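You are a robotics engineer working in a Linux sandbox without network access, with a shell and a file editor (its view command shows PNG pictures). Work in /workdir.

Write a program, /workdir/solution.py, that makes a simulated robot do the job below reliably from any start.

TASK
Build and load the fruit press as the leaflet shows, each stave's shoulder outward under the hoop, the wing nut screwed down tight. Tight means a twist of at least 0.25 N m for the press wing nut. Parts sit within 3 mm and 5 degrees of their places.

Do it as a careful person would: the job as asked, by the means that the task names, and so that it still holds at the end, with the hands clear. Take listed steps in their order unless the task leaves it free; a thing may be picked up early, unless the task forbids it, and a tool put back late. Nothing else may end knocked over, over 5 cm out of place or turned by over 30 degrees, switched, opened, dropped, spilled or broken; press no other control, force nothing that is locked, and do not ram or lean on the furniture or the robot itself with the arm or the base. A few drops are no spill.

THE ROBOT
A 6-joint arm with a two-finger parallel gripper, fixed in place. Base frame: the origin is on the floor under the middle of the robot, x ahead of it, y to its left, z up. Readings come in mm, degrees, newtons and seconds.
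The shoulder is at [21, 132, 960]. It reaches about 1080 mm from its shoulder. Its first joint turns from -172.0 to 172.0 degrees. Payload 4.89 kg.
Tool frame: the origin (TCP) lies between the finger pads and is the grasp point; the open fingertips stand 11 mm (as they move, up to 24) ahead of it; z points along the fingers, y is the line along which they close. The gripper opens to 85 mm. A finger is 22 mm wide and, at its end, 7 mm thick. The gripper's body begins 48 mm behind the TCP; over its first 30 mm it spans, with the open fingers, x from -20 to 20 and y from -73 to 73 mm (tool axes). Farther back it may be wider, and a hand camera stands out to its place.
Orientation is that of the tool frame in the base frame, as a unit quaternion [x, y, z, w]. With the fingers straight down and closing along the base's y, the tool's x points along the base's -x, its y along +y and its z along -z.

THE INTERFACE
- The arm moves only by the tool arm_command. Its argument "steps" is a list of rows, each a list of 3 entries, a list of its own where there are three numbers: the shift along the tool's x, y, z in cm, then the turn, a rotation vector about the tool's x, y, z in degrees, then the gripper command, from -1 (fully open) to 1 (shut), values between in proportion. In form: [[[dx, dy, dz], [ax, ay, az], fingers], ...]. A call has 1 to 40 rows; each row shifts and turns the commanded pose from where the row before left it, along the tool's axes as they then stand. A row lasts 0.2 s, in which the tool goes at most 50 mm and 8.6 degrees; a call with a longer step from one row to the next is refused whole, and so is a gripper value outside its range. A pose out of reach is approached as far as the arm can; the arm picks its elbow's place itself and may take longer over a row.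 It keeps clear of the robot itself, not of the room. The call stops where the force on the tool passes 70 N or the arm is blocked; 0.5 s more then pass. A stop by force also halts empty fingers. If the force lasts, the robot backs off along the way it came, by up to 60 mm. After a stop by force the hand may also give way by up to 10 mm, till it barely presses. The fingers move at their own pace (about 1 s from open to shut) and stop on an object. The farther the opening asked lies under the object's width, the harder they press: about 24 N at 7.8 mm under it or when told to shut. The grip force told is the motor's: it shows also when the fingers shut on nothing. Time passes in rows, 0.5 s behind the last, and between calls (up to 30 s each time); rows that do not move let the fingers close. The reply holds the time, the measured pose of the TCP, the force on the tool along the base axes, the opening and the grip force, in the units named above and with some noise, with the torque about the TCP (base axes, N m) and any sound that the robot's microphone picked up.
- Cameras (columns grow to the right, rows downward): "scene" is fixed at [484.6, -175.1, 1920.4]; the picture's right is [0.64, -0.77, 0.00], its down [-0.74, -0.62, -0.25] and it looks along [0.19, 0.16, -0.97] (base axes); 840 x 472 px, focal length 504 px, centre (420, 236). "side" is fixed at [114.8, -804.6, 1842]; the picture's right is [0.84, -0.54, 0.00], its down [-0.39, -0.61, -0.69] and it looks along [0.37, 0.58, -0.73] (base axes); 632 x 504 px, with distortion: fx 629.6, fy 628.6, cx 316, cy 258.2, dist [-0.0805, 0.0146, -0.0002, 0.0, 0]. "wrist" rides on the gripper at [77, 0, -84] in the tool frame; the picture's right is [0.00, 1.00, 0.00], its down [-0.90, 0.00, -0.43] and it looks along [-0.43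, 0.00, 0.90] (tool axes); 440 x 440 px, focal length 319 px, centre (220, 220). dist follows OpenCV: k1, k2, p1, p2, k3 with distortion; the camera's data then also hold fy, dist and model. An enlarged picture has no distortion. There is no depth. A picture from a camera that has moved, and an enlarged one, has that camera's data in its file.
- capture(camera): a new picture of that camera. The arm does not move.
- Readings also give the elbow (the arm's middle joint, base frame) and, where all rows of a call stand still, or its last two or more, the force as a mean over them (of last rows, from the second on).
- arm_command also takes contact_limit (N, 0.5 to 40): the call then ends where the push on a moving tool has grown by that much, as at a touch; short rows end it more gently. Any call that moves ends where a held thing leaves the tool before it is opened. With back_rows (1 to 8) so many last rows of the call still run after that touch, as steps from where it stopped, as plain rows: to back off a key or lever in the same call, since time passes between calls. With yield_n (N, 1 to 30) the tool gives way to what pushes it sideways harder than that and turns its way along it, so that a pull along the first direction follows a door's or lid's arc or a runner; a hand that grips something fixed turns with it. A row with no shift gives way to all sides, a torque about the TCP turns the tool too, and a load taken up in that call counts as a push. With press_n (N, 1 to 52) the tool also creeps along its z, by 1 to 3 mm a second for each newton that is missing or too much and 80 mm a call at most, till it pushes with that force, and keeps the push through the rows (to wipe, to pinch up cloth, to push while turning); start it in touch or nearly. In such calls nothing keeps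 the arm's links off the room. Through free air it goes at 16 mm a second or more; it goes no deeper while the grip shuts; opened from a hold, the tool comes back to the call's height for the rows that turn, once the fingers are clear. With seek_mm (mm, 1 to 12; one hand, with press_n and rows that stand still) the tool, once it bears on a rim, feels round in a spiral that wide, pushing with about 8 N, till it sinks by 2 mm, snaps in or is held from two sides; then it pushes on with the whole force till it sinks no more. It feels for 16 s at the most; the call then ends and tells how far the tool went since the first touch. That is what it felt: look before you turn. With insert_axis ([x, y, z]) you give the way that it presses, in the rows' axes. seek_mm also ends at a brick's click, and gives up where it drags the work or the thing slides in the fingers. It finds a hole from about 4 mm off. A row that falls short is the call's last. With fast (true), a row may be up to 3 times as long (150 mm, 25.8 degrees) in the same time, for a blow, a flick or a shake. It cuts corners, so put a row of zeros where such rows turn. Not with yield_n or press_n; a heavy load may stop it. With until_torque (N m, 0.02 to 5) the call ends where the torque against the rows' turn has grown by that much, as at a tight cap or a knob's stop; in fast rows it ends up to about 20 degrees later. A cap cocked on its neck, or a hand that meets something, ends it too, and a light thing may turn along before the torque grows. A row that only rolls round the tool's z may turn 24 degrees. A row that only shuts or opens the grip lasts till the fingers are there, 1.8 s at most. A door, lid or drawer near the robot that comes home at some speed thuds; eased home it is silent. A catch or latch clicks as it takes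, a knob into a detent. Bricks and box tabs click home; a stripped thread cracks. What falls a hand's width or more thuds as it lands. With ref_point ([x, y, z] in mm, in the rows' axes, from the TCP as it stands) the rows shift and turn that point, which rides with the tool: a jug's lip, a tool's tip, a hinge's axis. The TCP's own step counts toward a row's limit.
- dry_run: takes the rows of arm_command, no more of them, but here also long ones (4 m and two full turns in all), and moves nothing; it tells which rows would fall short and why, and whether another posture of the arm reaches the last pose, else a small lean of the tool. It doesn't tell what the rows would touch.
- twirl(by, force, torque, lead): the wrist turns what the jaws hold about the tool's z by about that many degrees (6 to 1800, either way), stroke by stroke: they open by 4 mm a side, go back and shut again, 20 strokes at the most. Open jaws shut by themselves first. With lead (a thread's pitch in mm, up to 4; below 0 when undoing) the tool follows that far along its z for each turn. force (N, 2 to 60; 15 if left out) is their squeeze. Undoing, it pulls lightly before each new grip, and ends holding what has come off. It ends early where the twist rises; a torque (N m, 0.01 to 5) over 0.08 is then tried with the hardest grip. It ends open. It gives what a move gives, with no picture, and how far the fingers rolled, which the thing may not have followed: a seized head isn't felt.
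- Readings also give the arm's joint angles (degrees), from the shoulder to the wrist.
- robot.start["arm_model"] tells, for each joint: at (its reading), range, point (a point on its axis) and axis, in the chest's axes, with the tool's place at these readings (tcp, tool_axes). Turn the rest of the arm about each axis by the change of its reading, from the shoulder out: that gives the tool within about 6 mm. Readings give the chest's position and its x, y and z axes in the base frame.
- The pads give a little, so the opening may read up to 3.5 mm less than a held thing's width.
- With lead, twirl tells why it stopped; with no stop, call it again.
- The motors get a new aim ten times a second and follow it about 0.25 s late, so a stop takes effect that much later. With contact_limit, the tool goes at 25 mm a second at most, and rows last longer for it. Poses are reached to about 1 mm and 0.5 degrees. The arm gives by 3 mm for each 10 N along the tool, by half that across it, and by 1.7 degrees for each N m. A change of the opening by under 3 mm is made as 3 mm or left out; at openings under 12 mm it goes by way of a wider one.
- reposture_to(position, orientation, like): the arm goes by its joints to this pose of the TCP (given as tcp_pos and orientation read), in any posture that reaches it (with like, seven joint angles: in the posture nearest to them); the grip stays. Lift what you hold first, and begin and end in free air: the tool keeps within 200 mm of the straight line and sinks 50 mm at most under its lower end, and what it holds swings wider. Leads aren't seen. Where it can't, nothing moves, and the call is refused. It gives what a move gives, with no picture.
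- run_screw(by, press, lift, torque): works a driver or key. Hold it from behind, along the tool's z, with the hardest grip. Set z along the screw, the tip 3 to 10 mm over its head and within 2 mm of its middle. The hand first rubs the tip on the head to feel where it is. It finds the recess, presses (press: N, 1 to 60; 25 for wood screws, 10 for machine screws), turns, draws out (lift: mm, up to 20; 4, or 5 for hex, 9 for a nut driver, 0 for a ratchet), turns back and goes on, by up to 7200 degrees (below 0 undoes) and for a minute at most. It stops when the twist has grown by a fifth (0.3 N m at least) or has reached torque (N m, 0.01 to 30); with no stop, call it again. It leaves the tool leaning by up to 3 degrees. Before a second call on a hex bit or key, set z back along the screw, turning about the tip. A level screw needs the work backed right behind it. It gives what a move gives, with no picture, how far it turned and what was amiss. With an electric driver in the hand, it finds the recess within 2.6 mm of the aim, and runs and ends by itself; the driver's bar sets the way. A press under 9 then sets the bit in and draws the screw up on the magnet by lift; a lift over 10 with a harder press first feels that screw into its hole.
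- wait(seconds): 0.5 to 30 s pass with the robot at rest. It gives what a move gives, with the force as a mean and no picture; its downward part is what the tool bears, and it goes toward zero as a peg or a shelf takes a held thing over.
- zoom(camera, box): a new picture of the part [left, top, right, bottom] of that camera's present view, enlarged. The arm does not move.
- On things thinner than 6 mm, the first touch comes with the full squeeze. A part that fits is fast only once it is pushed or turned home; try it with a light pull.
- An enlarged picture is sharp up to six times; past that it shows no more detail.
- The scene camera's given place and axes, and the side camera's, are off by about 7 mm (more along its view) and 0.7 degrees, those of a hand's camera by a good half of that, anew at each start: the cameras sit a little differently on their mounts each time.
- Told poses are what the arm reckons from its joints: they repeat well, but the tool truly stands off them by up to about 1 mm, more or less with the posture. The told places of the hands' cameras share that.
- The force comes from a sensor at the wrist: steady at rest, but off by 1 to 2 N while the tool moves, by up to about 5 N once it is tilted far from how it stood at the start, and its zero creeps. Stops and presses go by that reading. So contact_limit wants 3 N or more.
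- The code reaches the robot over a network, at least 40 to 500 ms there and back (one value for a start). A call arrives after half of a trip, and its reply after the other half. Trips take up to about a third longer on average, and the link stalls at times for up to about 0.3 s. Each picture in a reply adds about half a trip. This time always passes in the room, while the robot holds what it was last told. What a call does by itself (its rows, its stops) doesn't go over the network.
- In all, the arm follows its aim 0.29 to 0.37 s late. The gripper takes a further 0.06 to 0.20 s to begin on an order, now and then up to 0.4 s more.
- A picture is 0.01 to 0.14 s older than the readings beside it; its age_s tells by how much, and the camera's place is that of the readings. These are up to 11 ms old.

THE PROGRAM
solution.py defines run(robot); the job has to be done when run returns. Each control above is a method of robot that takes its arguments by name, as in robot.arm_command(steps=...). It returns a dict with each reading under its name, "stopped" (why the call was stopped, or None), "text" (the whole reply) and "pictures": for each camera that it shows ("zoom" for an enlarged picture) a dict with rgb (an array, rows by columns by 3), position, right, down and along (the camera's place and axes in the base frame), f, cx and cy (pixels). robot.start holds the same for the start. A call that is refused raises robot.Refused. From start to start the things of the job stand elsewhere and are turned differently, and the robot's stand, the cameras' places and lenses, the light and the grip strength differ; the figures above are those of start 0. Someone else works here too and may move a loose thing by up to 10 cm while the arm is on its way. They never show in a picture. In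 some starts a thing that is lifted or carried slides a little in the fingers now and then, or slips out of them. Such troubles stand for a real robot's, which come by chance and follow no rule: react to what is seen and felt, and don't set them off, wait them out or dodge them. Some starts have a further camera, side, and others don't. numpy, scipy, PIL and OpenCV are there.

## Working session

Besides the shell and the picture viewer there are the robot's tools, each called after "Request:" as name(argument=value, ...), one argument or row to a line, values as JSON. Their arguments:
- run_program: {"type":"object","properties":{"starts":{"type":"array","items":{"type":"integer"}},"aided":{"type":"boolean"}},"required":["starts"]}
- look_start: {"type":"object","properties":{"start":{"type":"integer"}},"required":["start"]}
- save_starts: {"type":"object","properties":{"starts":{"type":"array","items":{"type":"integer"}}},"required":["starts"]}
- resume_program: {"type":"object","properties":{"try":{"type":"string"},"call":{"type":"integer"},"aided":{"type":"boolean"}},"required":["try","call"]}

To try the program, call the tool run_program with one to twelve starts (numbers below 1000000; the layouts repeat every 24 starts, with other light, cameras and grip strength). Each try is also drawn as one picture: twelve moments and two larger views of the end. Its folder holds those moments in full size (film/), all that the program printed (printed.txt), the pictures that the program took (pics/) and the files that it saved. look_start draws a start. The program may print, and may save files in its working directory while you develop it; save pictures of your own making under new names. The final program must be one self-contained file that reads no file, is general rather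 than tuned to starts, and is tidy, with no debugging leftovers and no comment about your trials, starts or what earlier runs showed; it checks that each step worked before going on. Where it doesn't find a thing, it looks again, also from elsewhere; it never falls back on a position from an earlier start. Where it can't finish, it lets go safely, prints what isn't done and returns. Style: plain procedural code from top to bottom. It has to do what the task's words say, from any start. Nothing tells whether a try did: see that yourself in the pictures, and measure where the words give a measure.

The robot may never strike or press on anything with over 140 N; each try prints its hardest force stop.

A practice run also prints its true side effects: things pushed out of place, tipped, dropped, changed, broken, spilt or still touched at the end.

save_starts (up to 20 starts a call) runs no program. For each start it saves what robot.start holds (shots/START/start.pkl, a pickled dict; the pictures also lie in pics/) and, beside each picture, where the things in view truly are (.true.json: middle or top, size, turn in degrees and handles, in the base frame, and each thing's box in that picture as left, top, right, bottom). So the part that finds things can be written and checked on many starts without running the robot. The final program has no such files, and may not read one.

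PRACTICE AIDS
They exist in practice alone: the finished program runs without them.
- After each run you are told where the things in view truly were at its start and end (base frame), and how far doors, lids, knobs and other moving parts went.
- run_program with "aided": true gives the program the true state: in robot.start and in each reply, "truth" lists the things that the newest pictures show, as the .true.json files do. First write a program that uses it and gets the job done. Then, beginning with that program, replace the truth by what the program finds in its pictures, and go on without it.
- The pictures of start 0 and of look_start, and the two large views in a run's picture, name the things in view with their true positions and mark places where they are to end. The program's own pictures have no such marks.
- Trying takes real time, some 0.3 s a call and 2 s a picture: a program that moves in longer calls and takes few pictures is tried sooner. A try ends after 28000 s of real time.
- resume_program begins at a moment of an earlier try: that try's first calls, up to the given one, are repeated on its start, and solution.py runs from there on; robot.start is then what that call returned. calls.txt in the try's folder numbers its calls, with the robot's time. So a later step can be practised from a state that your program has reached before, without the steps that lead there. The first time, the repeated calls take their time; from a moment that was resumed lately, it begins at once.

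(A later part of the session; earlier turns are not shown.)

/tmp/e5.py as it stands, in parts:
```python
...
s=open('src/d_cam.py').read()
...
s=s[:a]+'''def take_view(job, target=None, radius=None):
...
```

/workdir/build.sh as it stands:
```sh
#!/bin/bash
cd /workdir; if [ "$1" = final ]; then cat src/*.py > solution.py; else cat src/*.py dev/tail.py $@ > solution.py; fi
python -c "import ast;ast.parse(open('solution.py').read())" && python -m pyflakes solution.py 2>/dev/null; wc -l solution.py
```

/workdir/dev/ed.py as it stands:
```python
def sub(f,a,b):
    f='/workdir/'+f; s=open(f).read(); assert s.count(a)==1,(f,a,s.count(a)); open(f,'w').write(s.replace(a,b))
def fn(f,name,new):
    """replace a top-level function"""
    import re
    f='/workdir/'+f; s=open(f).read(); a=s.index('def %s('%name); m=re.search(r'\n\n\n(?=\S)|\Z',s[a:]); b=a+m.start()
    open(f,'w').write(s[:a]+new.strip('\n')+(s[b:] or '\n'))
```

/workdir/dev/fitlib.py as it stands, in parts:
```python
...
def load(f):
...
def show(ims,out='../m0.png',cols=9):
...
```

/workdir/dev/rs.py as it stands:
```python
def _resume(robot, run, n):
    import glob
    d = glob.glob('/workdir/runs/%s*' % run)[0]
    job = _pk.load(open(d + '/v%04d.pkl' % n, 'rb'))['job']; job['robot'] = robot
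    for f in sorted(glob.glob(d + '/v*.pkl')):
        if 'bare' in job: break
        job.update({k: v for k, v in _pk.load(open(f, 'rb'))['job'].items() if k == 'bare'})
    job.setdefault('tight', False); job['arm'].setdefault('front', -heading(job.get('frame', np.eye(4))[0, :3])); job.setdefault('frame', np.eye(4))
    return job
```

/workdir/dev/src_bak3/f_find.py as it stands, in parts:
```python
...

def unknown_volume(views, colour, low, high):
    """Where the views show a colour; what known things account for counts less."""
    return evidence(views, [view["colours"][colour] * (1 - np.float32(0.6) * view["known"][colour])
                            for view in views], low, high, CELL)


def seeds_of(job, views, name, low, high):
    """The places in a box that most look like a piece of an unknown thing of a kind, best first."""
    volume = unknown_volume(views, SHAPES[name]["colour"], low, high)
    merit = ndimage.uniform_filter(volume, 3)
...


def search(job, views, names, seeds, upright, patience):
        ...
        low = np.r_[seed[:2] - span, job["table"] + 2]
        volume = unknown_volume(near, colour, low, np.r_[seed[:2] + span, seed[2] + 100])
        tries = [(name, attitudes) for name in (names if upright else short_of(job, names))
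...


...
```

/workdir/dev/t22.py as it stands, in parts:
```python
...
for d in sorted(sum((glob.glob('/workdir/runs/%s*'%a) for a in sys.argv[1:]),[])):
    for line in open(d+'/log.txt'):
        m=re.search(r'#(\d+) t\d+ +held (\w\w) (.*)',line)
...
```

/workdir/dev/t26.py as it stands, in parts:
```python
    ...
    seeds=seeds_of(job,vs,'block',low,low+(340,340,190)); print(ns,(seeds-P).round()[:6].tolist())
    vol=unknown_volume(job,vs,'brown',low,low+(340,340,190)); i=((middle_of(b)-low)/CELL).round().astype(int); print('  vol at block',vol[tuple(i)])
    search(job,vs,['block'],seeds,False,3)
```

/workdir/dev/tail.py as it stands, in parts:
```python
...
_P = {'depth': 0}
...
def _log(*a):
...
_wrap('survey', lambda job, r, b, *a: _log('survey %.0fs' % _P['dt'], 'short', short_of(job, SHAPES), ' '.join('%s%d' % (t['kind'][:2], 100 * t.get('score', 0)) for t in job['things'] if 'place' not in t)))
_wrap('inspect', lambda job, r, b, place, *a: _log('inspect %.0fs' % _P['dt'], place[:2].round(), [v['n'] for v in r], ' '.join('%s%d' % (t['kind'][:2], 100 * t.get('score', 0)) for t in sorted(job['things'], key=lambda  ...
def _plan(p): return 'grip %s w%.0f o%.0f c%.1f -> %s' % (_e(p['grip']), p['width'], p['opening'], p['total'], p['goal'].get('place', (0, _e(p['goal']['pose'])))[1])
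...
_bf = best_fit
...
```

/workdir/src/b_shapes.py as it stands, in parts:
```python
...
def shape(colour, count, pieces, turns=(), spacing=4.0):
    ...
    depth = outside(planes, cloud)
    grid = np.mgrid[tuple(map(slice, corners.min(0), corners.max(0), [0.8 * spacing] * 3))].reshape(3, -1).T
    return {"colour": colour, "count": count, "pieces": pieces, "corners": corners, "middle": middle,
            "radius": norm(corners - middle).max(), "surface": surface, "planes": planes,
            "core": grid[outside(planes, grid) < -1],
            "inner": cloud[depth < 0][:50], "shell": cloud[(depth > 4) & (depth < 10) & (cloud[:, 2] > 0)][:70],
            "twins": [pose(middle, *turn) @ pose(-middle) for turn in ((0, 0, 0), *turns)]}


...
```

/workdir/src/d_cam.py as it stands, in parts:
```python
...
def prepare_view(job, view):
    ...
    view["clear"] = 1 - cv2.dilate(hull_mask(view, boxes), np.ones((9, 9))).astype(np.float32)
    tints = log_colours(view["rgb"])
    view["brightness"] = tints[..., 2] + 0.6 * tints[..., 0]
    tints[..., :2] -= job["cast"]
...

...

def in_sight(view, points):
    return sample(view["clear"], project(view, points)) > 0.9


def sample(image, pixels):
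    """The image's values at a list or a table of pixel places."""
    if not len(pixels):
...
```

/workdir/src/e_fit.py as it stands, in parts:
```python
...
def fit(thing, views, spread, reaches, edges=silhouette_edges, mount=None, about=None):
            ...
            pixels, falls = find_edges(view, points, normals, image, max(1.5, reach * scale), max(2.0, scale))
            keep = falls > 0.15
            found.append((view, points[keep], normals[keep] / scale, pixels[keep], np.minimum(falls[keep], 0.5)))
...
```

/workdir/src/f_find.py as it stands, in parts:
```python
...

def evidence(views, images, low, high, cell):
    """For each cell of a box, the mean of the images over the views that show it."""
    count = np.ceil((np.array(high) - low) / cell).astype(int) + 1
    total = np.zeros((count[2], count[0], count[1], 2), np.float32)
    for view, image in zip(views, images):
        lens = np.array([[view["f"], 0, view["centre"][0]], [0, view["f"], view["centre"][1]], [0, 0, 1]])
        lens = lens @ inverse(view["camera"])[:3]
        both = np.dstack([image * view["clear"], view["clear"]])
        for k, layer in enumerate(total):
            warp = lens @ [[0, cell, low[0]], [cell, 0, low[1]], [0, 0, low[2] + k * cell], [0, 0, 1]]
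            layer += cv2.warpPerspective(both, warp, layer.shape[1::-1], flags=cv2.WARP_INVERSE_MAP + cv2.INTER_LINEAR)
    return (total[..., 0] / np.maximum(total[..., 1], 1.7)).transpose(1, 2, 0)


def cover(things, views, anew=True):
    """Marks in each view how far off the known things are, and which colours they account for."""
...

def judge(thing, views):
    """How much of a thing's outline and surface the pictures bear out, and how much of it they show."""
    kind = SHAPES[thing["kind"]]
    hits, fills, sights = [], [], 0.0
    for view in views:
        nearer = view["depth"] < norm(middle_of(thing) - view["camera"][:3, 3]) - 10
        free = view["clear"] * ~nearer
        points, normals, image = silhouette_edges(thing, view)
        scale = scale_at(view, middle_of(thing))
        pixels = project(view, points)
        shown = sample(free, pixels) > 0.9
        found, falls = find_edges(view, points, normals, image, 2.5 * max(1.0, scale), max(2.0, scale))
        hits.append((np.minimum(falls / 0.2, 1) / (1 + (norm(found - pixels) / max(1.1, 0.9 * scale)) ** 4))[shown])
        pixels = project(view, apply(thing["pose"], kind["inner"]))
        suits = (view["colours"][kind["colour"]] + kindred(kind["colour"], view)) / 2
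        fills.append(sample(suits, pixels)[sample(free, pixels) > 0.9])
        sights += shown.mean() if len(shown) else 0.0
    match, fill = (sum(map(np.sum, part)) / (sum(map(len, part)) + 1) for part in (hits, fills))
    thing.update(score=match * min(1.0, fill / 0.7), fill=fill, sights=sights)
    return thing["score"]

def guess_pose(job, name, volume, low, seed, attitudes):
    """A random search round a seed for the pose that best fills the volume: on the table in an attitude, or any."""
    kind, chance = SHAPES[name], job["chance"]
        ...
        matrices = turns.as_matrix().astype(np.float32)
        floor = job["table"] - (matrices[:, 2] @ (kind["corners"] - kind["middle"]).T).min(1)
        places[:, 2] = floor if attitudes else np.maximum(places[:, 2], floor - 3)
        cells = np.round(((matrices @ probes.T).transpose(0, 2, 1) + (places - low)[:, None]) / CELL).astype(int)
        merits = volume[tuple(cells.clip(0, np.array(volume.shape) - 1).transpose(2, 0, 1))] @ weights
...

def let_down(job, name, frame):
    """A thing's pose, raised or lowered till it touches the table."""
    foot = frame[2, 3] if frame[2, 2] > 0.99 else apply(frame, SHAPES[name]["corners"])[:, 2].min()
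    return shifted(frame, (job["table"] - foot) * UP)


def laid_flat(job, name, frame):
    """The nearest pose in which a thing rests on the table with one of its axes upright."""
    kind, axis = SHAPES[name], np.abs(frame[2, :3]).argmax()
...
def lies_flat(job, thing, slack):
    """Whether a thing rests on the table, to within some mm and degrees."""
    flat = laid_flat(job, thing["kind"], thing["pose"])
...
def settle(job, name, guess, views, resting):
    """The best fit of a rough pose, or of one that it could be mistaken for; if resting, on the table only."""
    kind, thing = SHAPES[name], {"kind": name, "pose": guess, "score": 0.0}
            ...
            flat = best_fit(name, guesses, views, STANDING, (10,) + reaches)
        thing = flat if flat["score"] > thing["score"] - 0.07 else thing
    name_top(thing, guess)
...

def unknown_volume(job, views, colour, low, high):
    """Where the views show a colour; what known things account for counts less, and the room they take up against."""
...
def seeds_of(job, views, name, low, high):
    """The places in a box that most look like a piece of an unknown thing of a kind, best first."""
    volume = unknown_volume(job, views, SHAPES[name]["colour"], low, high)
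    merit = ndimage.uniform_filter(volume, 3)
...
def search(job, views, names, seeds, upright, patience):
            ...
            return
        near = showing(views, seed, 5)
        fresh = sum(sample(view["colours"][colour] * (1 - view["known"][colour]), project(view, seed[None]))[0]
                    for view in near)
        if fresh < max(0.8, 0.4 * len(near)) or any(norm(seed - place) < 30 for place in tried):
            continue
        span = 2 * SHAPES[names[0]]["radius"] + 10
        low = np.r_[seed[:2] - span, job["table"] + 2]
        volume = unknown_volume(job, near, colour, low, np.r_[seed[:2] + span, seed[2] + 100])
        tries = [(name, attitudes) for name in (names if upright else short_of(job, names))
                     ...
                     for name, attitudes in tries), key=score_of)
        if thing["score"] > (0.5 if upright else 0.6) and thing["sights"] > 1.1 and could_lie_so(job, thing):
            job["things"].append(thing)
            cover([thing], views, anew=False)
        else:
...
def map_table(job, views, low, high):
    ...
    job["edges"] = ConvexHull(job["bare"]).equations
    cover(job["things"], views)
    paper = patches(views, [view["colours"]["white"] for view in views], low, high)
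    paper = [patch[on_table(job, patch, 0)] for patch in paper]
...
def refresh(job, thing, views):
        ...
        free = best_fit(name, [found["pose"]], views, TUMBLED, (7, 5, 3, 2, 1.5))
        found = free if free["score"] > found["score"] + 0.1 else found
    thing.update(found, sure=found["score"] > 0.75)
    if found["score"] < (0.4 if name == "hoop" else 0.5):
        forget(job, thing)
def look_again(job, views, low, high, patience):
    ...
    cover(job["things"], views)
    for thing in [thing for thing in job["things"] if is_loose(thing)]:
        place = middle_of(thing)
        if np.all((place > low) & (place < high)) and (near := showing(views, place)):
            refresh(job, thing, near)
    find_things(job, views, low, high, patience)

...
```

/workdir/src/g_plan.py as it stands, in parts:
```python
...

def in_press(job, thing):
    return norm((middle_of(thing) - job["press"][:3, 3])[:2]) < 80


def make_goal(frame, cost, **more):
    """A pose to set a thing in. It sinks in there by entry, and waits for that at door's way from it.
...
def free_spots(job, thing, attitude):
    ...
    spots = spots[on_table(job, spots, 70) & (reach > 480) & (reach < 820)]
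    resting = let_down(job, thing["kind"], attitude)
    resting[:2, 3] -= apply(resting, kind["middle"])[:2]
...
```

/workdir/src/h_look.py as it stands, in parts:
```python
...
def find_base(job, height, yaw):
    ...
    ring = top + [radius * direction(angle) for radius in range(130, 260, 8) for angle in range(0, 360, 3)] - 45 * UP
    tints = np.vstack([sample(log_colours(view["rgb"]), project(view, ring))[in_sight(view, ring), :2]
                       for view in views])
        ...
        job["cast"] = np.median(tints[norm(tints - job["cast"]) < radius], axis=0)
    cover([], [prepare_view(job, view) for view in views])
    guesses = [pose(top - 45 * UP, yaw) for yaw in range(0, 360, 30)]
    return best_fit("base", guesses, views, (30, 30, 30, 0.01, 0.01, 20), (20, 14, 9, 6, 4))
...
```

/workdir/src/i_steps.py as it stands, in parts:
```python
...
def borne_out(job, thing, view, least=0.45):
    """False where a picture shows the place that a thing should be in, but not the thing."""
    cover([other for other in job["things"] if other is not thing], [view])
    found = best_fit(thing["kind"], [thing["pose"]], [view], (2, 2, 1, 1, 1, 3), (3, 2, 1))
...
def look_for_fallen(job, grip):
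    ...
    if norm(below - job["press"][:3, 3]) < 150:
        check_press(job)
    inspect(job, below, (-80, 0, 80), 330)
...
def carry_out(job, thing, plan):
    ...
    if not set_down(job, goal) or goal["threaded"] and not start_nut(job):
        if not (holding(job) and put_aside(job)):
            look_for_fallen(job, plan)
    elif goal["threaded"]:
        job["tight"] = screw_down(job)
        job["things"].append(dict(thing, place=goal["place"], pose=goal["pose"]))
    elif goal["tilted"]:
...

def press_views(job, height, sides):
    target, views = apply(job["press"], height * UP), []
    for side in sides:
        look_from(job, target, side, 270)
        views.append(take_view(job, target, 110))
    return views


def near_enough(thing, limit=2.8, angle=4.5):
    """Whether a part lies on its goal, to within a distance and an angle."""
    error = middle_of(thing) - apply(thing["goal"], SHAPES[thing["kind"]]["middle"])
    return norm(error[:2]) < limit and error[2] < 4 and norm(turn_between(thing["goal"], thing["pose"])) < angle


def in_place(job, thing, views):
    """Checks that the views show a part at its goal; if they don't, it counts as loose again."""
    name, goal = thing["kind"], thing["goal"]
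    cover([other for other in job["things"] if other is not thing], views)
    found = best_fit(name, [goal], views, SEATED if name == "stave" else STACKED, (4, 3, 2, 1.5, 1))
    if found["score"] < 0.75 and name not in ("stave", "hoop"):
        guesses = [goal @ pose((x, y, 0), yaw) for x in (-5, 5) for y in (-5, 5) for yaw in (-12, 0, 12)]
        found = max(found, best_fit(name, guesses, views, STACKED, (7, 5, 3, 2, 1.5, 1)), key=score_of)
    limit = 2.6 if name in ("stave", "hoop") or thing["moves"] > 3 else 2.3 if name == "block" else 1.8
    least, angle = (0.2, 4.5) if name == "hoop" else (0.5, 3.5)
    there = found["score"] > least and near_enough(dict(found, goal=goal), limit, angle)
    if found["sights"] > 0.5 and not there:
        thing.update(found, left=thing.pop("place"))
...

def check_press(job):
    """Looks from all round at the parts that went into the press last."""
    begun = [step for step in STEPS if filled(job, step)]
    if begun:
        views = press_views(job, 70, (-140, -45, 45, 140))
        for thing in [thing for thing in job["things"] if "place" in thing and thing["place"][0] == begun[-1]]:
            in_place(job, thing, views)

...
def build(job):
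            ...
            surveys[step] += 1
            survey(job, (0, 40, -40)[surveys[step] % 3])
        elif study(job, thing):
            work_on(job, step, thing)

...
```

```bash
cd /workdir && cp -r src dev/src_bak4 && python - <<'EOF'
import sys; sys.path.insert(0,'dev')
from ed import *
B='src/b_shapes.py'; F='src/f_find.py'
sub(B,'''    grid = np.mgrid[tuple(map(slice, corners.min(0), corners.max(0), [0.8 * spacing] * 3))].reshape(3, -1).T
''','')
sub(B,'''"surface": surface, "planes": planes,
            "core": grid[outside(planes, grid) < -1],
''','''"surface": surface, "spacing": spacing, "planes": planes,
''')
fn(F,'unknown_volume','''
def unknown_volume(views, colour, low, high):
    """Where the views show a colour; what known things account for counts less."""
    return evidence(views, [view["colours"][colour] * (1 - np.float32(0.6) * view["known"][colour])
                            for view in views], low, high, CELL)
''')
sub(F,'unknown_volume(job, views, SHAPES','unknown_volume(views, SHAPES')
sub(F,'unknown_volume(job, near,','unknown_volume(near,')
fn(F,'evidence','''
def evidence(views, images, low, high, cell):
    """For each cell of a box, the mean of the images over the views that show it."""
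    count = np.ceil((np.array(high) - low) / cell).astype(int) + 1
    total = np.zeros((count[2], count[0], count[1], 2), np.float32)
    for view, image in zip(views, images):
        lens = np.array([[view["f"], 0, view["centre"][0]], [0, view["f"], view["centre"][1]], [0, 0, 1]])
        lens = lens @ inverse(view["camera"])[:3]
        for height, layer in zip(low[2] + cell * np.arange(count[2]), total):
            shown = view["clear"] * (view["height"] < height + 4)
            warp = lens @ [[0, cell, low[0]], [cell, 0, low[1]], [0, 0, height], [0, 0, 1]]
            layer += cv2.warpPerspective(cv2.merge([image * shown, shown]), warp, layer.shape[1::-1],
                                         flags=cv2.WARP_INVERSE_MAP + cv2.INTER_LINEAR)
    return (total[..., 0] / np.maximum(total[..., 1], 1.7)).transpose(1, 2, 0)
''')
fn(F,'cover','''
def height_map(thing, view):
    """For each pixel, the height at which it meets a thing; zero where it doesn't."""
    heights, points = np.zeros_like(view["clear"]), points_of(thing)
    pixels = np.round(project(view, points)).astype(int)[:, ::-1]
    inside = np.all((pixels >= 0) & (pixels < heights.shape), axis=1)
    np.maximum.at(heights, tuple(pixels[inside].T), np.float32(points[inside, 2]))
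    size = 2 * int(SHAPES[thing["kind"]]["spacing"] * scale_at(view, middle_of(thing))) + 3
    return cv2.morphologyEx(heights, cv2.MORPH_CLOSE, np.ones((size, size))) * hull_mask(view, pieces_of(thing))


def cover(things, views, *ignored):
    """Marks in each view how high the known things stand that it shows, and which colours they account for."""
    for view in views:
        view["height"], front = np.zeros_like(view["clear"]), np.full(view["clear"].shape, -1, np.int8)
        shown = [thing for thing in things if not any(thing is other for other in ignored)
                 and in_sight(view, points_of(thing)[::20]).any()]
        for number, thing in enumerate(shown):
            heights = height_map(thing, view)
            front[heights > view["height"]] = number
            if thing["kind"] != "leaflet":
                view["height"] = np.maximum(view["height"], heights)
        colours = [SHAPES[thing["kind"]]["colour"] for thing in shown]
        view["known"] = {name: cv2.dilate(np.uint8([name in ACCOUNTS_FOR.get(colour, [colour]) for colour in colours]
                                                   + [False])[front], np.ones((5, 5))) for name in COLOURS}
''')
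fn(F,'judge','''
def judge(thing, views):
    """How much of a thing's outline and surface the pictures bear out, and how much of it they show."""
    kind = SHAPES[thing["kind"]]
    hits, fills, sights = [], [], 0.0
    for view in views:
        points, normals, image = silhouette_edges(thing, view)
        scale, shown = scale_at(view, middle_of(thing)), in_sight(view, points)
        found, falls = find_edges(view, points, normals, image, 2.5 * max(1.0, scale), max(2.0, scale))
        misses = norm(found - project(view, points)) / max(1.1, 0.9 * scale)
        hits.append((np.minimum(falls / 0.2, 1) / (1 + misses ** 4))[shown])
        points = apply(thing["pose"], kind["inner"])
        suits = (view["colours"][kind["colour"]] + kindred(kind["colour"], view)) / 2
        fills.append(sample(suits, project(view, points))[in_sight(view, points)])
        sights += shown.mean() if len(shown) else 0.0
    match, fill = (sum(map(np.sum, part)) / (sum(map(len, part)) + 1) for part in (hits, fills))
    thing.update(score=match * min(1.0, fill / 0.7), fill=fill, sights=sights)
    return thing["score"]
''')
D='src/d_cam.py'
fn(D,'in_sight','''
def in_sight(view, points):
    """Whether points lie in the picture, and neither behind the hand nor behind a known thing."""
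    pixels = project(view, points)
    return (sample(view["clear"], pixels) > 0.9) & (sample(view["height"], pixels) < points[:, 2] + 8)
''')
sub(D,'''    tints = log_colours(view["rgb"])
''','''    view["height"] = np.zeros_like(view["clear"])
    tints = log_colours(view["rgb"])
''')
sub(F,'''        shown = [thing for thing in things if not any(thing is other for other in ignored)
                 and in_sight(view, points_of(thing)[::20]).any()]
''','''        shown = [thing for thing in things if not any(thing is other for other in ignored)
                 and in_sight(view, points_of(thing)[::20]).any()]
''')
sub(F,'cover([thing], views, anew=False)','cover(job["things"], views)')
sub(F,'''    cover(job["things"], views)
    for thing in [thing for thing in job["things"] if is_loose(thing)]:''','''    for thing in [thing for thing in job["things"] if is_loose(thing)]:''')
sub(F,'''            refresh(job, thing, near)
''','''            cover(job["things"], near, thing)
            refresh(job, thing, near)
''')
I='src/i_steps.py'
sub(I,'cover([other for other in job["things"] if other is not thing], [view])','cover(job["things"], [view], thing)')
sub(I,'cover([other for other in job["things"] if other is not thing], views)','cover(job["things"], views, thing)')
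sub('src/h_look.py','''    cover([], [prepare_view(job, view) for view in views])
''','''    views = [prepare_view(job, view) for view in views]
''')
EOF
cd dev; sed -i 's/unknown_volume(job,vs/unknown_volume(vs/' t26.py; time python t26.py; sed -i 's/cover(job\[.things.\],vs)/cover(job["things"],vs,b)/' t25.py; python t25.py | grep -v tint
```

```text
(394, 396) [[-22.0, 6.0, 112.0]]
  vol at block 0.99633294
    settle block [698.  -41.  736.6][ -0.5  35.  -24.7] 0.00 f0.00 v0.0 True
    settle block [742.6 -49.3 861.2][ 87.1  13.7 -11.7] 0.77 f0.98 v2.0 True
(398, 400) [[-18.0, 14.0, 96.0], [-170.0, 2.0, 144.0], [-170.0, 42.0, 144.0]]
  vol at block 0.99517727
    settle block [716.5   8.  732.6][-68.2  11.4 -21.4] 0.00 f0.00 v0.3 True
    settle block [743.7 -48.  862.2][ 94.  -13.1 -16.4] 0.79 f0.98 v2.0 True
(402, 404, 406, 408) [[-18.0, 10.0, 92.0], [-170.0, 58.0, 116.0], [-170.0, -42.0, 84.0], [-66.0, -38.0, 152.0], [-110.0, -142.0, 88.0], [-130.0, -118.0, 88.0]]
  vol at block 0.98923916
    settle block [698.3  15.4 740.4][159.1  -0.   -0. ] 0.00 f0.01 v1.3 True
    settle block [736.  -51.2 860.9][ 94.1 -11.2   4. ] 0.47 f0.95 v3.5 True
    settle block [541.9 -13.1 730. ][-107.   -14.9   30.3] 0.10 f0.45 v2.0 True
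    settle block [582.4  11.3 874.2][-176.8   -3.2   10.4] 0.27 f0.70 v1.3 False
    settle block [530.1 -63.8 740.4][-89.6   0.    0. ] 0.29 f0.61 v2.0 True
    settle block [ 658.6 -113.8  895.4][-17.3 -34.   -1.1] 0.30 f0.83 v2.0 False
[738.6 -48.3 858. ][90.1  0.2  1.4]
[743.7 -48.  862.3][ 94.1 -13.3 -16.5]
398 {'score': 0.67, 'fill': 0.96, 'sights': 0.95}
400 {'score': 0.66, 'fill': 0.97, 'sights': 1.0}
[738.4 -47.9 858.5][89.9  0.3  1.9] 0.6760153220985156 0.9739962
402 {'score': 0.45, 'fill': 0.95, 'sights': 0.81}
404 {'score': 0.76, 'fill': 0.97, 'sights': 0.86}
406 {'score': 0.7, 'fill': 0.96, 'sights': 0.92}
408 {'score': 0.5, 'fill': 0.96, 'sights': 0.75}
[739.2 -48.8 857.2][90.5  0.1  0.7] 0.7422409512787236 0.973481
real	0m2.428s
user	0m3.166s
sys	0m0.156s
```

```bash
cd /workdir && python - <<'EOF'
import sys; sys.path.insert(0,'dev')
from ed import *
F='src/f_find.py'; I='src/i_steps.py'; H='src/h_look.py'; P='src/g_plan.py'
sub(F,'''def guess_pose(''','''def over_press(job, places):
    return norm(places[..., :2] - job["press"][:2, 3]) < 80


def in_press(job, thing):
    return over_press(job, middle_of(thing))


def rest_height(job, name, feet):
    """The height that a thing would rest on with its foot near each place: the table's, or its own in the press."""
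    levels = np.array([job["table"]] + [job["press"][2, 3] + places[0][0][2]
                                        for kind, _, places in STEPS.values() if kind == name])
    return levels[abs(feet[..., 2:] - levels).argmin(-1) * over_press(job, feet)]


def guess_pose(''')
sub(P,'''def in_press(job, thing):
    return norm((middle_of(thing) - job["press"][:3, 3])[:2]) < 80


''','')
sub(F,'''that best fills the volume: on the table in an attitude, or any."""''','''that best fills the volume: at rest in an attitude, or any."""''')
sub(F,'''        floor = job["table"] - (matrices[:, 2] @ (kind["corners"] - kind["middle"]).T).min(1)
        places[:, 2] = floor if attitudes else np.maximum(places[:, 2], floor - 3)
''','''        feet = places + np.outer((matrices[:, 2] @ (kind["corners"] - kind["middle"]).T).min(1), UP)
        level = rest_height(job, name, feet) if attitudes else np.maximum(feet[:, 2], job["table"] - 3)
        places[:, 2] += level - feet[:, 2]
''')
fn(F,'let_down','''
def let_down(job, name, frame):
    """A thing's pose, raised or lowered till it rests."""
    foot = frame[2, 3] if frame[2, 2] > 0.99 else apply(frame, SHAPES[name]["corners"])[:, 2].min()
    return shifted(frame, (rest_height(job, name, np.r_[apply(frame, SHAPES[name]["middle"])[:2], foot]) - foot) * UP)
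''')
sub(F,'in which a thing rests on the table with one of','in which a thing rests with one of')
sub(F,'Whether a thing rests on the table, to within','Whether a thing rests flat, to within')
sub(F,'if resting, on the table only.','if resting, a flat one only.')
sub(F,'''thing["score"] - 0.07 else thing''','''thing["score"] - (0.14 if in_press(job, flat) else 0.07) else thing''')
sub(F,'''        near = showing(views, seed, 5)
        fresh = sum(sample(view["colours"][colour] * (1 - view["known"][colour]), project(view, seed[None]))[0]
                    for view in near)
        if fresh < max(0.8, 0.4 * len(near)) or any(norm(seed - place) < 30 for place in tried):
            continue
''','''        near = showing(views, seed, 5)
        fresh = [sample(view["colours"][colour] * (1 - view["known"][colour]), project(view, seed[None]))[0]
                 for view in near if in_sight(view, seed[None])]
        if (sum(fresh) < max(0.8, 0.4 * len(fresh)) or any(norm(seed - place) < 30 for place in tried)
                or over_press(job, seed) and not short_of(job, names)):
            continue
''')
sub(F,'''        if thing["score"] > (0.5 if upright else 0.6) and''','''        if thing["score"] > (0.5 if upright or in_press(job, thing) else 0.6) and''')
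sub(F,'''    if found["score"] < (0.4 if name == "hoop" else 0.5):''','''    if found["score"] < (0.4 if name == "hoop" or in_press(job, thing) else 0.5):''')
sub(F,'''        found = free if free["score"] > found["score"] + 0.1 else found''','''        found = free if free["score"] > found["score"] + (0.15 if in_press(job, thing) else 0.1) else found''')
sub(P,'''let_down(job, thing["kind"], attitude)''','''let_down(job, thing["kind"], shifted(attitude, -attitude[:3, 3]))''')
fn(H,'study','''
def press_views(job, height, sides):
    target, views = apply(job["press"], height * UP), []
    for side in sides:
        look_from(job, target, side, 270)
        views.append(take_view(job, target, 110))
    return views


def inspect_press(job):
    """Looks into the press from all round, for parts that lie loose in it."""
    views, low = press_views(job, 70, (-140, -45, 45, 140)), np.r_[job["press"][:2, 3] - 80, job["table"] + 30]
    look_again(job, views, low, low + (160, 160, 170), 3)
    return views


def study(job, thing):
    """Looks at a thing before it is taken, and from more sides if it has tumbled. False where it isn't there."""
    if in_press(job, thing):
        inspect_press(job)
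    elif stands(thing):
        inspect(job, middle_of(thing))
    if is_known(job, thing) and not (stands(thing) or in_press(job, thing)):
        inspect(job, middle_of(thing), (-125, -45, 45, 125), 240, 38)
    return is_known(job, thing)
''')
sub(I,'''def press_views(job, height, sides):
    target, views = apply(job["press"], height * UP), []
    for side in sides:
        look_from(job, target, side, 270)
        views.append(take_view(job, target, 110))
    return views


''','')
fn(I,'check_press','''
def check_press(job):
    """Looks whether the parts that went into the press last are still in their places."""
    views, begun = inspect_press(job), [step for step in STEPS if filled(job, step)]
    for thing in [thing for thing in job["things"] if "place" in thing and thing["place"][0] == begun[-1]]:
        in_place(job, thing, views)
''')
sub(I,'''        if not (holding(job) and put_aside(job)):
            look_for_fallen(job, plan)
''','''        if not (holding(job) and put_aside(job)):
            look_for_fallen(job, plan)
        elif "place" in goal:
            check_press(job)
''')
sub(I,'''            survey(job, (0, 40, -40)[surveys[step] % 3])
''','''            survey(job, (0, 40, -40)[surveys[step] % 3])
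            inspect_press(job)
''')
sub('dev/tail.py',"_wrap('inspect',","""_wrap('inspect_press', lambda job, r, b: _log('inspect_press %.0fs' % _P['dt'], [v['n'] for v in r], [_t(dict(t, pose=inverse(job['press']) @ t['pose'])) for t in job['things'] if is_loose(t) and in_press(job, t)], 'short', short_of(job, SHAPES)))
_wrap('inspect',""")
EOF
awk 'length>120' src/*.py; cd dev; sed -i "s/search(job,vs,\['block'\],seeds,False,3)/find_things(job,vs,low,low+(340,340,190),3); print('  ->',[E(t['pose']) for t in job['things'] if is_loose(t) and in_press(job,t)])/" t26.py; time python t26.py; cat t13.py | head -30; cat t15.py | head -30
```

```text
        if thing["score"] > (0.5 if upright or in_press(job, thing) else 0.6) and thing["sights"] > 1.1 and could_lie_so(job, thing):
(394, 396) [[-22.0, 6.0, 112.0]]
  vol at block 0.99633294
    settle block [738.8 -48.5 858.4][90.1  0.   0. ] 0.77 f0.96 v2.0 True
  -> ['[738.8 -48.5 858.4][90.1  0.   0. ]']
(398, 400) [[-18.0, 14.0, 96.0], [-170.0, 2.0, 144.0], [-170.0, 42.0, 144.0]]
  vol at block 0.99517727
    settle block [738.9 -48.2 858.4][-90.4  -0.   -0. ] 0.67 f0.98 v1.9 True
    settle block [541.7 -49.5 740.4][-126.3    0.    -0. ] 0.07 f0.52 v1.9 True
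  -> ['[738.9 -48.2 858.4][-90.4  -0.   -0. ]']
(402, 404, 406, 408) [[-18.0, 10.0, 92.0], [-170.0, 58.0, 116.0], [-170.0, -42.0, 84.0], [-66.0, -38.0, 152.0], [-110.0, -142.0, 88.0], [-130.0, -118.0, 88.0]]
  vol at block 0.98923916
    settle pulp bundle [527.2 -80.1 740.4][-165.9   -0.     0. ] 0.06 f0.43 v1.8 True
    settle board [562.2 -91.1 740.4][60.8 -0.   0. ] 0.02 f0.19 v1.8 True
    settle stave [ 566.9 -228.6  740.4][-8.6 -0.  -0. ] 0.05 f0.30 v0.9 True
    settle block [739.5 -48.8 858.4][-89.4  -0.   -0. ] 0.58 f0.98 v3.3 True
    settle block [530.   -9.8 740.4][89.9  0.  -0. ] 0.33 f0.67 v2.0 True
  -> ['[739.5 -48.8 858.4][-89.4  -0.   -0. ]']
# replay the first survey of a run
from load import *
exec(source()); G=globals(); exec(open('rs.py').read()); import pickle as _pk
def survey_views(run,first=25,last=47):
    d=glob.glob('/workdir/runs/%s*'%run)[0]
    ns=[n for n in range(first,last+1) if os.path.exists(d+'/v%04d.pkl'%n)]
    job=pickle.load(open(d+'/v%04d.pkl'%ns[-1],'rb'))['job']
    return job,[prepare_view(job,pickle.load(open(d+'/v%04d.pkl'%n,'rb'))) for n in ns]
if __name__=='__main__':
    job,V=survey_views(sys.argv[1]); middle=np.r_[job['press'][:2,3],job['table']]
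    low,high=middle+(-330,-750,0),middle+(460,800,190)
    _s=settle
    def settle(job,name,guess,views,r):
        t=_s(job,name,guess,views,r)
        if name in sys.argv[2:]: print(name,r,[v['n'] for v in views],guess[:3,3],round(heading(guess[:3,0])),'->',t['pose'][:3,3],round(heading(t['pose'][:3,0])),'s%.2f f%.2f'%(t['score'],t['fill']))
        return t
    map_table(job,V,low,high); look_again(job,V,low+2*UP,high,8)
    print(short_of(job,SHAPES),' '.join('%s%d'%(t['kind'][:2],100*t.get('score',0)) for t in job['things']))
    show([overlay(v,job['things'][2:],G,1) for v in V],4)
# replay calibration
from load import *
exec(source()); G=globals()
for run in sys.argv[1:]:
    d=glob.glob('/workdir/runs/%s*'%run)[0]
    fs=sorted(glob.glob(d+'/v00*.pkl')); V=[pickle.load(open(f,'rb')) for f in fs[:11]]
    V=[v for v in V if v['f']>330]; job=V[-1]['job']; job['mount']=np.zeros(6)
    views=[prepare_view(job,v) for v in V]; base=job['things'][0]; base['pose']=base['pose']@pose(yaw=np.random.uniform(0,360))
    t0=time.time(); m=fit_base(job,base,views)
    print(run,len(views),'%.2f'%m,base['pose'][:3,3],'%.1f'%heading(base['pose'][:3,0]),job['mount'],'%.2f %.2f'%(red_limbs(base['pose'],views),red_limbs(base['pose']@pose(yaw=180),views)),'%.1fs'%(time.time()-t0))
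real	0m3.155s
user	0m3.488s
sys	0m0.102s
```

```bash
cd /workdir && python - <<'EOF'
import sys; sys.path.insert(0,'dev')
from ed import *
sub('src/f_find.py','''        if thing["score"] > (0.5 if upright or in_press(job, thing) else 0.6) and thing["sights"] > 1.1 and could_lie_so(job, thing):
''','''        least = 0.5 if upright or in_press(job, thing) else 0.6
        if thing["score"] > least and thing["sights"] > 1.1 and could_lie_so(job, thing):
''')
EOF
ls runs/048_start73 | grep -v '^v0'; cd dev; cat > r1.py <<'EOF'
# regression: first surveys.  r1.py SRC RUN...
import os; os.environ['OMP_NUM_THREADS']='1'; os.environ['OPENBLAS_NUM_THREADS']='1'
from load import *
cv2.setNumThreads(1)
exec(''.join(open(f).read() for f in sorted(glob.glob(sys.argv[1]+'/*.py'))))
for d in sorted(sum((glob.glob('/workdir/runs/%s*'%a) for a in sys.argv[2:]),[])):
    ns=[n for n in range(25,48) if os.path.exists(d+'/v%04d.pkl'%n)]
    job=pickle.load(open(d+'/v%04d.pkl'%ns[-1],'rb'))['job']
    if 'edges' in job or len(ns)!=12: continue
    V=[prepare_view(job,pickle.load(open(d+'/v%04d.pkl'%n,'rb'))) for n in ns]; t0=time.process_time()
    middle=np.r_[job['press'][:2,3],job['table']]; low,high=middle+(-330,-750,0),middle+(460,800,190)
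    map_table(job,V,low,high); look_again(job,V,low+2*UP,high,8)
    c=Counter(t['kind'] for t in job['things'])
    print(d[-11:],'%.0fs'%(time.process_time()-t0),{k:c[k]-SHAPES[k]['count'] for k in SHAPES if c[k]!=SHAPES[k]['count']},' '.join('%s%d'%(k[:2],100*min(t['score'] for t in job['things'] if t['kind']==k)) for k in c if k not in('base','spindle')),'tumbled',[t['kind'] for t in job['things'] if not stands(t)],flush=True)
EOF
(python r1.py ../src 037 046 048 > r1_new.txt &  python r1.py src_bak3 037 046 048 > r1_old.txt; wait); paste -d'\n' r1_old.txt r1_new.txt
```

```text
calls.log
calls.txt
film
film.png
log.txt
pics
printed.txt
solution.py
state_0089.pkl
state_0145.pkl
state_0330.pkl
state_0351.pkl
state_0401.pkl
state_0444.pkl
state_0538.pkl
037_start49 10s {} le64 ra81 pu88 bo85 st77 bl79 wi91 ho61 tumbled []
037_start49 15s {} le64 ra81 pu88 bo85 st77 bl79 wi91 ho61 tumbled []
037_start50 10s {'block': 1} le64 ra81 bo86 pu82 st80 bl53 wi86 ho64 tumbled []
037_start50 14s {'block': 1} le64 ra81 bo86 pu82 st81 bl53 wi86 ho64 tumbled []
037_start51 10s {} le56 ra80 bo79 pu87 st79 bl84 wi87 ho62 tumbled []
037_start51 13s {} le56 ra80 bo79 pu87 st79 bl82 wi87 ho62 tumbled []
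037_start52 9s {} le69 ra78 bo92 pu92 st83 bl87 wi93 ho60 tumbled []
037_start52 13s {} le69 ra78 bo92 pu91 st83 bl87 wi93 ho60 tumbled []
037_start53 9s {} le81 ra77 pu90 bo93 st62 bl81 wi91 ho62 tumbled []
037_start53 13s {} le81 ra77 pu90 bo93 st65 bl79 wi91 ho62 tumbled []
037_start54 9s {} le67 ra83 bo91 pu85 st74 bl84 wi89 ho61 tumbled []
037_start54 15s {} le67 ra83 bo91 pu85 st73 bl84 wi88 ho61 tumbled []
046_start55 9s {'block': 1} le73 ra81 bo88 pu93 st83 bl52 wi91 ho61 tumbled []
046_start55 14s {'block': 1} le73 ra81 bo88 pu94 st83 bl52 wi91 ho61 tumbled []
046_start56 10s {} le73 ra77 pu89 bo89 st88 bl86 wi53 ho55 tumbled []
046_start56 13s {} le73 ra77 pu89 bo89 st88 bl86 wi86 ho55 tumbled []
046_start57 10s {} le78 ra82 pu87 bo88 st83 bl85 wi90 ho63 tumbled []
046_start57 13s {} le78 ra82 pu87 bo88 st85 bl85 wi90 ho63 tumbled []
046_start58 10s {} le75 ra76 pu89 bo93 st82 bl82 wi86 ho60 tumbled []
046_start58 14s {} le75 ra76 pu89 bo93 st83 bl80 wi86 ho60 tumbled []
046_start59 8s {} le76 ra78 bo92 pu93 st82 bl86 wi90 ho56 tumbled []
046_start59 13s {} le76 ra78 bo92 pu93 st82 bl86 wi90 ho56 tumbled []
046_start60 9s {'block': 1} le75 ra83 bo88 pu81 st73 bl53 wi92 ho66 tumbled []
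046_start60 14s {'block': 1} le75 ra83 bo88 pu82 st80 bl53 wi92 ho66 tumbled []
046_start61 9s {} le63 ra85 bo92 pu91 st61 bl82 wi88 ho67 tumbled []
046_start61 14s {} le63 ra85 bo92 pu91 st61 bl82 wi88 ho67 tumbled []
046_start63 10s {'block': 1} le86 ra74 pu90 bo88 st81 bl52 wi87 ho60 tumbled []
046_start63 13s {'block': 1} le86 ra74 pu90 bo87 st82 bl52 wi87 ho60 tumbled []
048_start72 9s {} le54 ra82 bo85 pu88 st67 bl76 wi91 ho56 tumbled []
048_start72 14s {} le54 ra82 bo85 pu88 st71 bl76 wi91 ho56 tumbled []
048_start73 9s {} le67 ra81 bo92 pu92 st84 bl84 wi90 ho63 tumbled []
048_start73 15s {} le67 ra81 bo92 pu92 st85 bl84 wi90 ho63 tumbled []
048_start74 10s {} le56 ra81 bo94 pu80 st85 bl85 wi90 ho63 tumbled []
048_start74 15s {} le56 ra81 bo94 pu80 st85 bl85 wi90 ho63 tumbled []
048_start75 10s {} le61 ra81 pu91 bo83 st83 bl84 wi89 ho65 tumbled []
048_start75 16s {} le61 ra81 pu90 bo83 st84 bl83 wi89 ho65 tumbled []
048_start76 9s {} le53 ra78 bo91 pu85 st84 bl88 wi92 ho60 tumbled []
048_start76 14s {} le53 ra78 bo91 pu85 st84 bl87 wi92 ho60 tumbled []
048_start77 10s {} le79 ra80 bo94 pu92 st59 bl84 wi91 ho58 tumbled []
048_start77 14s {} le79 ra80 bo94 pu92 st63 bl83 wi91 ho58 tumbled []
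048_start78 10s {} le76 ra83 pu87 bo85 st71 bl86 wi91 ho55 tumbled []
048_start78 13s {} le76 ra83 pu87 bo85 st67 bl86 wi89 ho55 tumbled []
048_start79 10s {} le79 ra82 bo90 pu93 st77 bl82 wi91 ho51 tumbled []
048_start79 12s {} le79 ra82 bo90 pu93 st79 bl82 wi91 ho56 tumbled []
```

```bash
cd /workdir && python - <<'EOF'
import sys; sys.path.insert(0,'dev')
from ed import *
sub('src/f_find.py','''        least = 0.5 if upright or in_press(job, thing) else 0.6
''','''        least = 0.5 if short_of(job, [thing["kind"]]) and (upright or in_press(job, thing)) else 0.6
''')
EOF
cd dev; cat > r2.py <<'EOF'
# regression: checks in the press.  r2.py SRC RUN...
import os; os.environ['OMP_NUM_THREADS']='1'; os.environ['OPENBLAS_NUM_THREADS']='1'
from load import *
import re, collections
cv2.setNumThreads(1)
src=''.join(open(f).read() for f in sorted(glob.glob(sys.argv[1]+'/*.py')))
if os.environ.get('HID'): src=src.replace('keep = falls > 0.15','keep = (falls > 0.15) & in_sight(view, points)')
exec(src)
R=collections.defaultdict(list); _bf=best_fit; F=[]
def best_fit(*a): F.append(_bf(*a)); return F[-1]
for d in sorted(sum((glob.glob('/workdir/runs/%s*'%a) for a in sys.argv[2:]),[])):
    L=open(d+'/log.txt').read().splitlines(); seen=set()
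    for l in L:
        m=re.search(r'#(\d+) t\d+ +CHECK \w+ (\w\w)',l)
        if not m or m[1] in seen: continue
        seen.add(m[1]); n=int(m[1]); ns=[k for k in range(n-(6 if m[2]=='st' else 2),n+1,2) if os.path.exists(d+'/v%04d.pkl'%k)]
        job=pickle.load(open(d+'/v%04d.pkl'%n,'rb'))['job']; V=[prepare_view(job,pickle.load(open(d+'/v%04d.pkl'%k,'rb'))) for k in ns]
        T=[t for t in job['things'] if 'place' in t and t['kind'][:2]==m[2]]
        for t in T if m[2]=='st' else T[-1:]:
            F.clear(); in_place(job,t,V); f=max(F,key=score_of); e=middle_of(f)-apply(t['goal'],SHAPES[t['kind']]['middle'])
            R[m[2]].append((f['score'],f['sights'],norm(e[:2]),abs(e[2]),norm(turn_between(t['goal'],f['pose'])),'place' in t,d[-2:]+'#%d'%n))
for k,r in R.items():
    a=np.array([x[:5] for x in r]); print(k,len(r),*[np.percentile(a,p,axis=0) for p in (2,50,90)],'fail',' '.join('%s(%.2f %.1f %.0f)'%(x[6],x[0],x[2],x[4]) for x in r if not x[5]))
EOF
A="046 048"; (python r2.py ../src $A > r2_new.txt &  python r2.py src_bak3 $A > r2_old.txt; wait); HID=1 python r2.py ../src $A > r2_hid.txt; paste -d'\n' r2_old.txt r2_new.txt r2_hid.txt
```

```text
pu 35 [0.72 1.47 0.16 0.04 0.25] [0.91 1.74 0.78 0.26 0.8 ] [0.94 1.76 1.68 0.65 1.8 ] fail 61#67(0.95 1.9 1) 61#85(0.93 2.6 1) 61#103(0.94 2.4 1)
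pu 35 [0.72 1.22 0.16 0.04 0.25] [0.93 1.47 0.78 0.26 0.8 ] [0.94 1.6  1.68 0.65 1.8 ] fail 61#67(0.97 1.9 1) 61#85(0.95 2.6 1) 61#103(0.95 2.4 1)
pu 35 [0.72 1.24 0.15 0.01 0.23] [0.94 1.59 0.86 0.28 0.82] [0.95 1.6  1.7  0.57 1.47] fail 61#67(0.97 1.9 1) 61#85(0.96 2.7 1) 61#103(0.95 2.5 1)
bo 36 [0.74 1.85 0.18 0.12 0.2 ] [0.83 1.91 0.77 0.9  0.6 ] [0.86 1.93 1.8  1.19 1.17] fail 60#107(0.74 1.8 1) 61#161(0.84 4.1 5) 77#111(0.83 4.7 6) 79#133(0.80 4.3 5)
bo 36 [0.75 1.9  0.18 0.12 0.2 ] [0.83 1.93 0.77 0.9  0.6 ] [0.85 1.93 1.79 1.19 1.17] fail 61#161(0.83 4.1 5) 77#111(0.83 4.7 6) 79#133(0.81 4.3 5)
bo 36 [0.75 1.9  0.19 0.11 0.2 ] [0.83 1.93 0.79 0.9  0.6 ] [0.85 1.93 1.79 1.19 1.13] fail 60#107(0.77 1.8 1) 61#161(0.83 4.1 5) 77#111(0.83 4.7 6) 79#133(0.81 4.3 5)
st 172 [0.7  2.44 0.06 0.49 0.35] [0.81 2.6  0.46 1.11 1.21] [0.87 2.99 0.78 1.51 2.  ] fail 74#334(0.39 1.3 3) 74#334(0.36 0.6 3)
st 172 [0.72 2.27 0.06 0.49 0.35] [0.82 2.4  0.46 1.11 1.21] [0.86 2.54 0.78 1.51 2.  ] fail 74#334(0.39 1.3 3) 74#334(0.32 0.6 3)
st 172 [0.73 2.28 0.1  0.4  0.32] [0.83 2.44 0.43 1.09 0.99] [0.87 2.55 0.75 1.46 1.88] fail 74#334(0.39 0.4 2) 74#334(0.36 0.4 4)
ho 15 [0.4  2.   0.36 0.   2.01] [0.44 2.   0.53 0.31 2.4 ] [0.45 2.   0.81 0.68 2.59] fail 
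ho 15 [0.64 1.57 0.36 0.   2.01] [0.7  1.59 0.53 0.31 2.4 ] [0.72 1.6  0.81 0.68 2.59] fail 
ho 15 [0.64 1.57 0.36 0.   2.  ] [0.69 1.59 0.52 0.33 2.36] [0.72 1.6  0.81 0.67 2.57] fail 
bl 58 [0.61 2.   0.09 0.21 0.2 ] [0.83 2.   0.65 1.08 0.89] [0.87 2.   1.32 1.39 1.32] fail 72#396(0.79 1.9 1)
bl 58 [0.66 1.75 0.12 0.21 0.2 ] [0.86 1.91 0.65 1.08 0.9 ] [0.91 1.99 1.32 1.39 1.32] fail 
bl 58 [0.66 1.75 0.15 0.21 0.17] [0.86 1.91 0.65 1.09 0.89] [0.91 1.99 1.33 1.39 1.34] fail 
```

```bash
cd /workdir && python - <<'EOF'
import sys; sys.path.insert(0,'dev')
from ed import *
sub('src/e_fit.py','keep = falls > 0.15','keep = (falls > 0.15) & in_sight(view, points)')
EOF
cat > dev/x_res.py <<'EOF'
RUN = ('048_start74', 328); UNTIL = 4
exec(open('/workdir/dev/rs.py').read())
def _test(robot):
    job = _resume(robot, *RUN)
    for s in list(STEPS)[UNTIL:]: del STEPS[s]
    look_for_fallen(job, {'kind': 'hoop', 'grip': pose((85, 0, 25), 180, 0, 180)})
    build(job)
EOF
./build.sh dev/x_res.py
```

```text
2027 solution.py
```

Request:
resume_program(
  try="048_start74",
  call=328,
  aided=true,
)

```text
start 74: the program ran to its end; ended at 1191 s after 175 calls; force stops 0; side effects: none; picture: runs/049_start74/film.png
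truly, at the start (base frame, mm): oak stave middle [695.0, 253.0, 792.0], turned -61.0 degrees; oak stave middle [646.0, 65.0, 792.0], turned -177.0 degrees; oak stave middle [940.0, 337.0, 792.0], turned -91.0 degrees; oak stave middle [877.0, 52.0, 792.0], turned -171.0 degrees; oak stave middle [805.0, 442.0, 792.0], turned -174.0 degrees; oak stave middle [628.0, 252.0, 792.0], turned -71.0 degrees; oak stave middle [941.0, 289.0, 792.0], turned 137.0 degrees; oak stave middle [906.0, -63.0, 792.0], turned 171.0 degrees; oak stave middle [845.0, 127.0, 792.0], turned 162.0 degrees; oak stave middle [864.0, 420.0, 792.0], turned -105.0 degrees; pulp bundle middle [593.0, 2.0, 771.0], turned -98.0 degrees; half-moon board middle [629.0, 349.0, 747.0], turned -93.0 degrees; pulp bundle middle [665.0, 183.0, 771.0], turned 93.0 degrees; half-moon board middle [649.0, 500.0, 747.0], turned 153.0 degrees; press block middle [774.0, -178.0, 751.0], turned 145.0 degrees; press block middle [580.0, -398.0, 751.0], turned 59.0 degrees
truly, at the end (base frame, mm): oak stave middle [760.0, -63.0, 835.0], turned -90.0 degrees; oak stave middle [821.0, 20.0, 834.0], turned 19.0 degrees; oak stave middle [699.0, 19.0, 835.0], turned 162.0 degrees; oak stave middle [797.0, 48.0, 835.0], turned 54.0 degrees; oak stave middle [760.0, 64.0, 834.0], turned 90.0 degrees; oak stave middle [723.0, -51.0, 835.0], turned -126.0 degrees; oak stave middle [699.0, -20.0, 834.0], turned -161.0 degrees; oak stave middle [797.0, -51.0, 835.0], turned -54.0 degrees; oak stave middle [820.0, -20.0, 835.0], turned -18.0 degrees; oak stave middle [722.0, 52.0, 834.0], turned 126.0 degrees; pulp bundle middle [760.0, -30.0, 813.0], turned -89.0 degrees; half-moon board middle [756.0, -29.0,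 851.0], turned -87.0 degrees; pulp bundle middle [761.0, 30.0, 813.0], turned 90.0 degrees; half-moon board middle [758.0, 29.0, 851.0], turned 95.0 degrees; press block middle [774.0, -178.0, 751.0], turned 145.0 degrees; press block middle [580.0, -398.0, 751.0], turned 59.0 degrees
```

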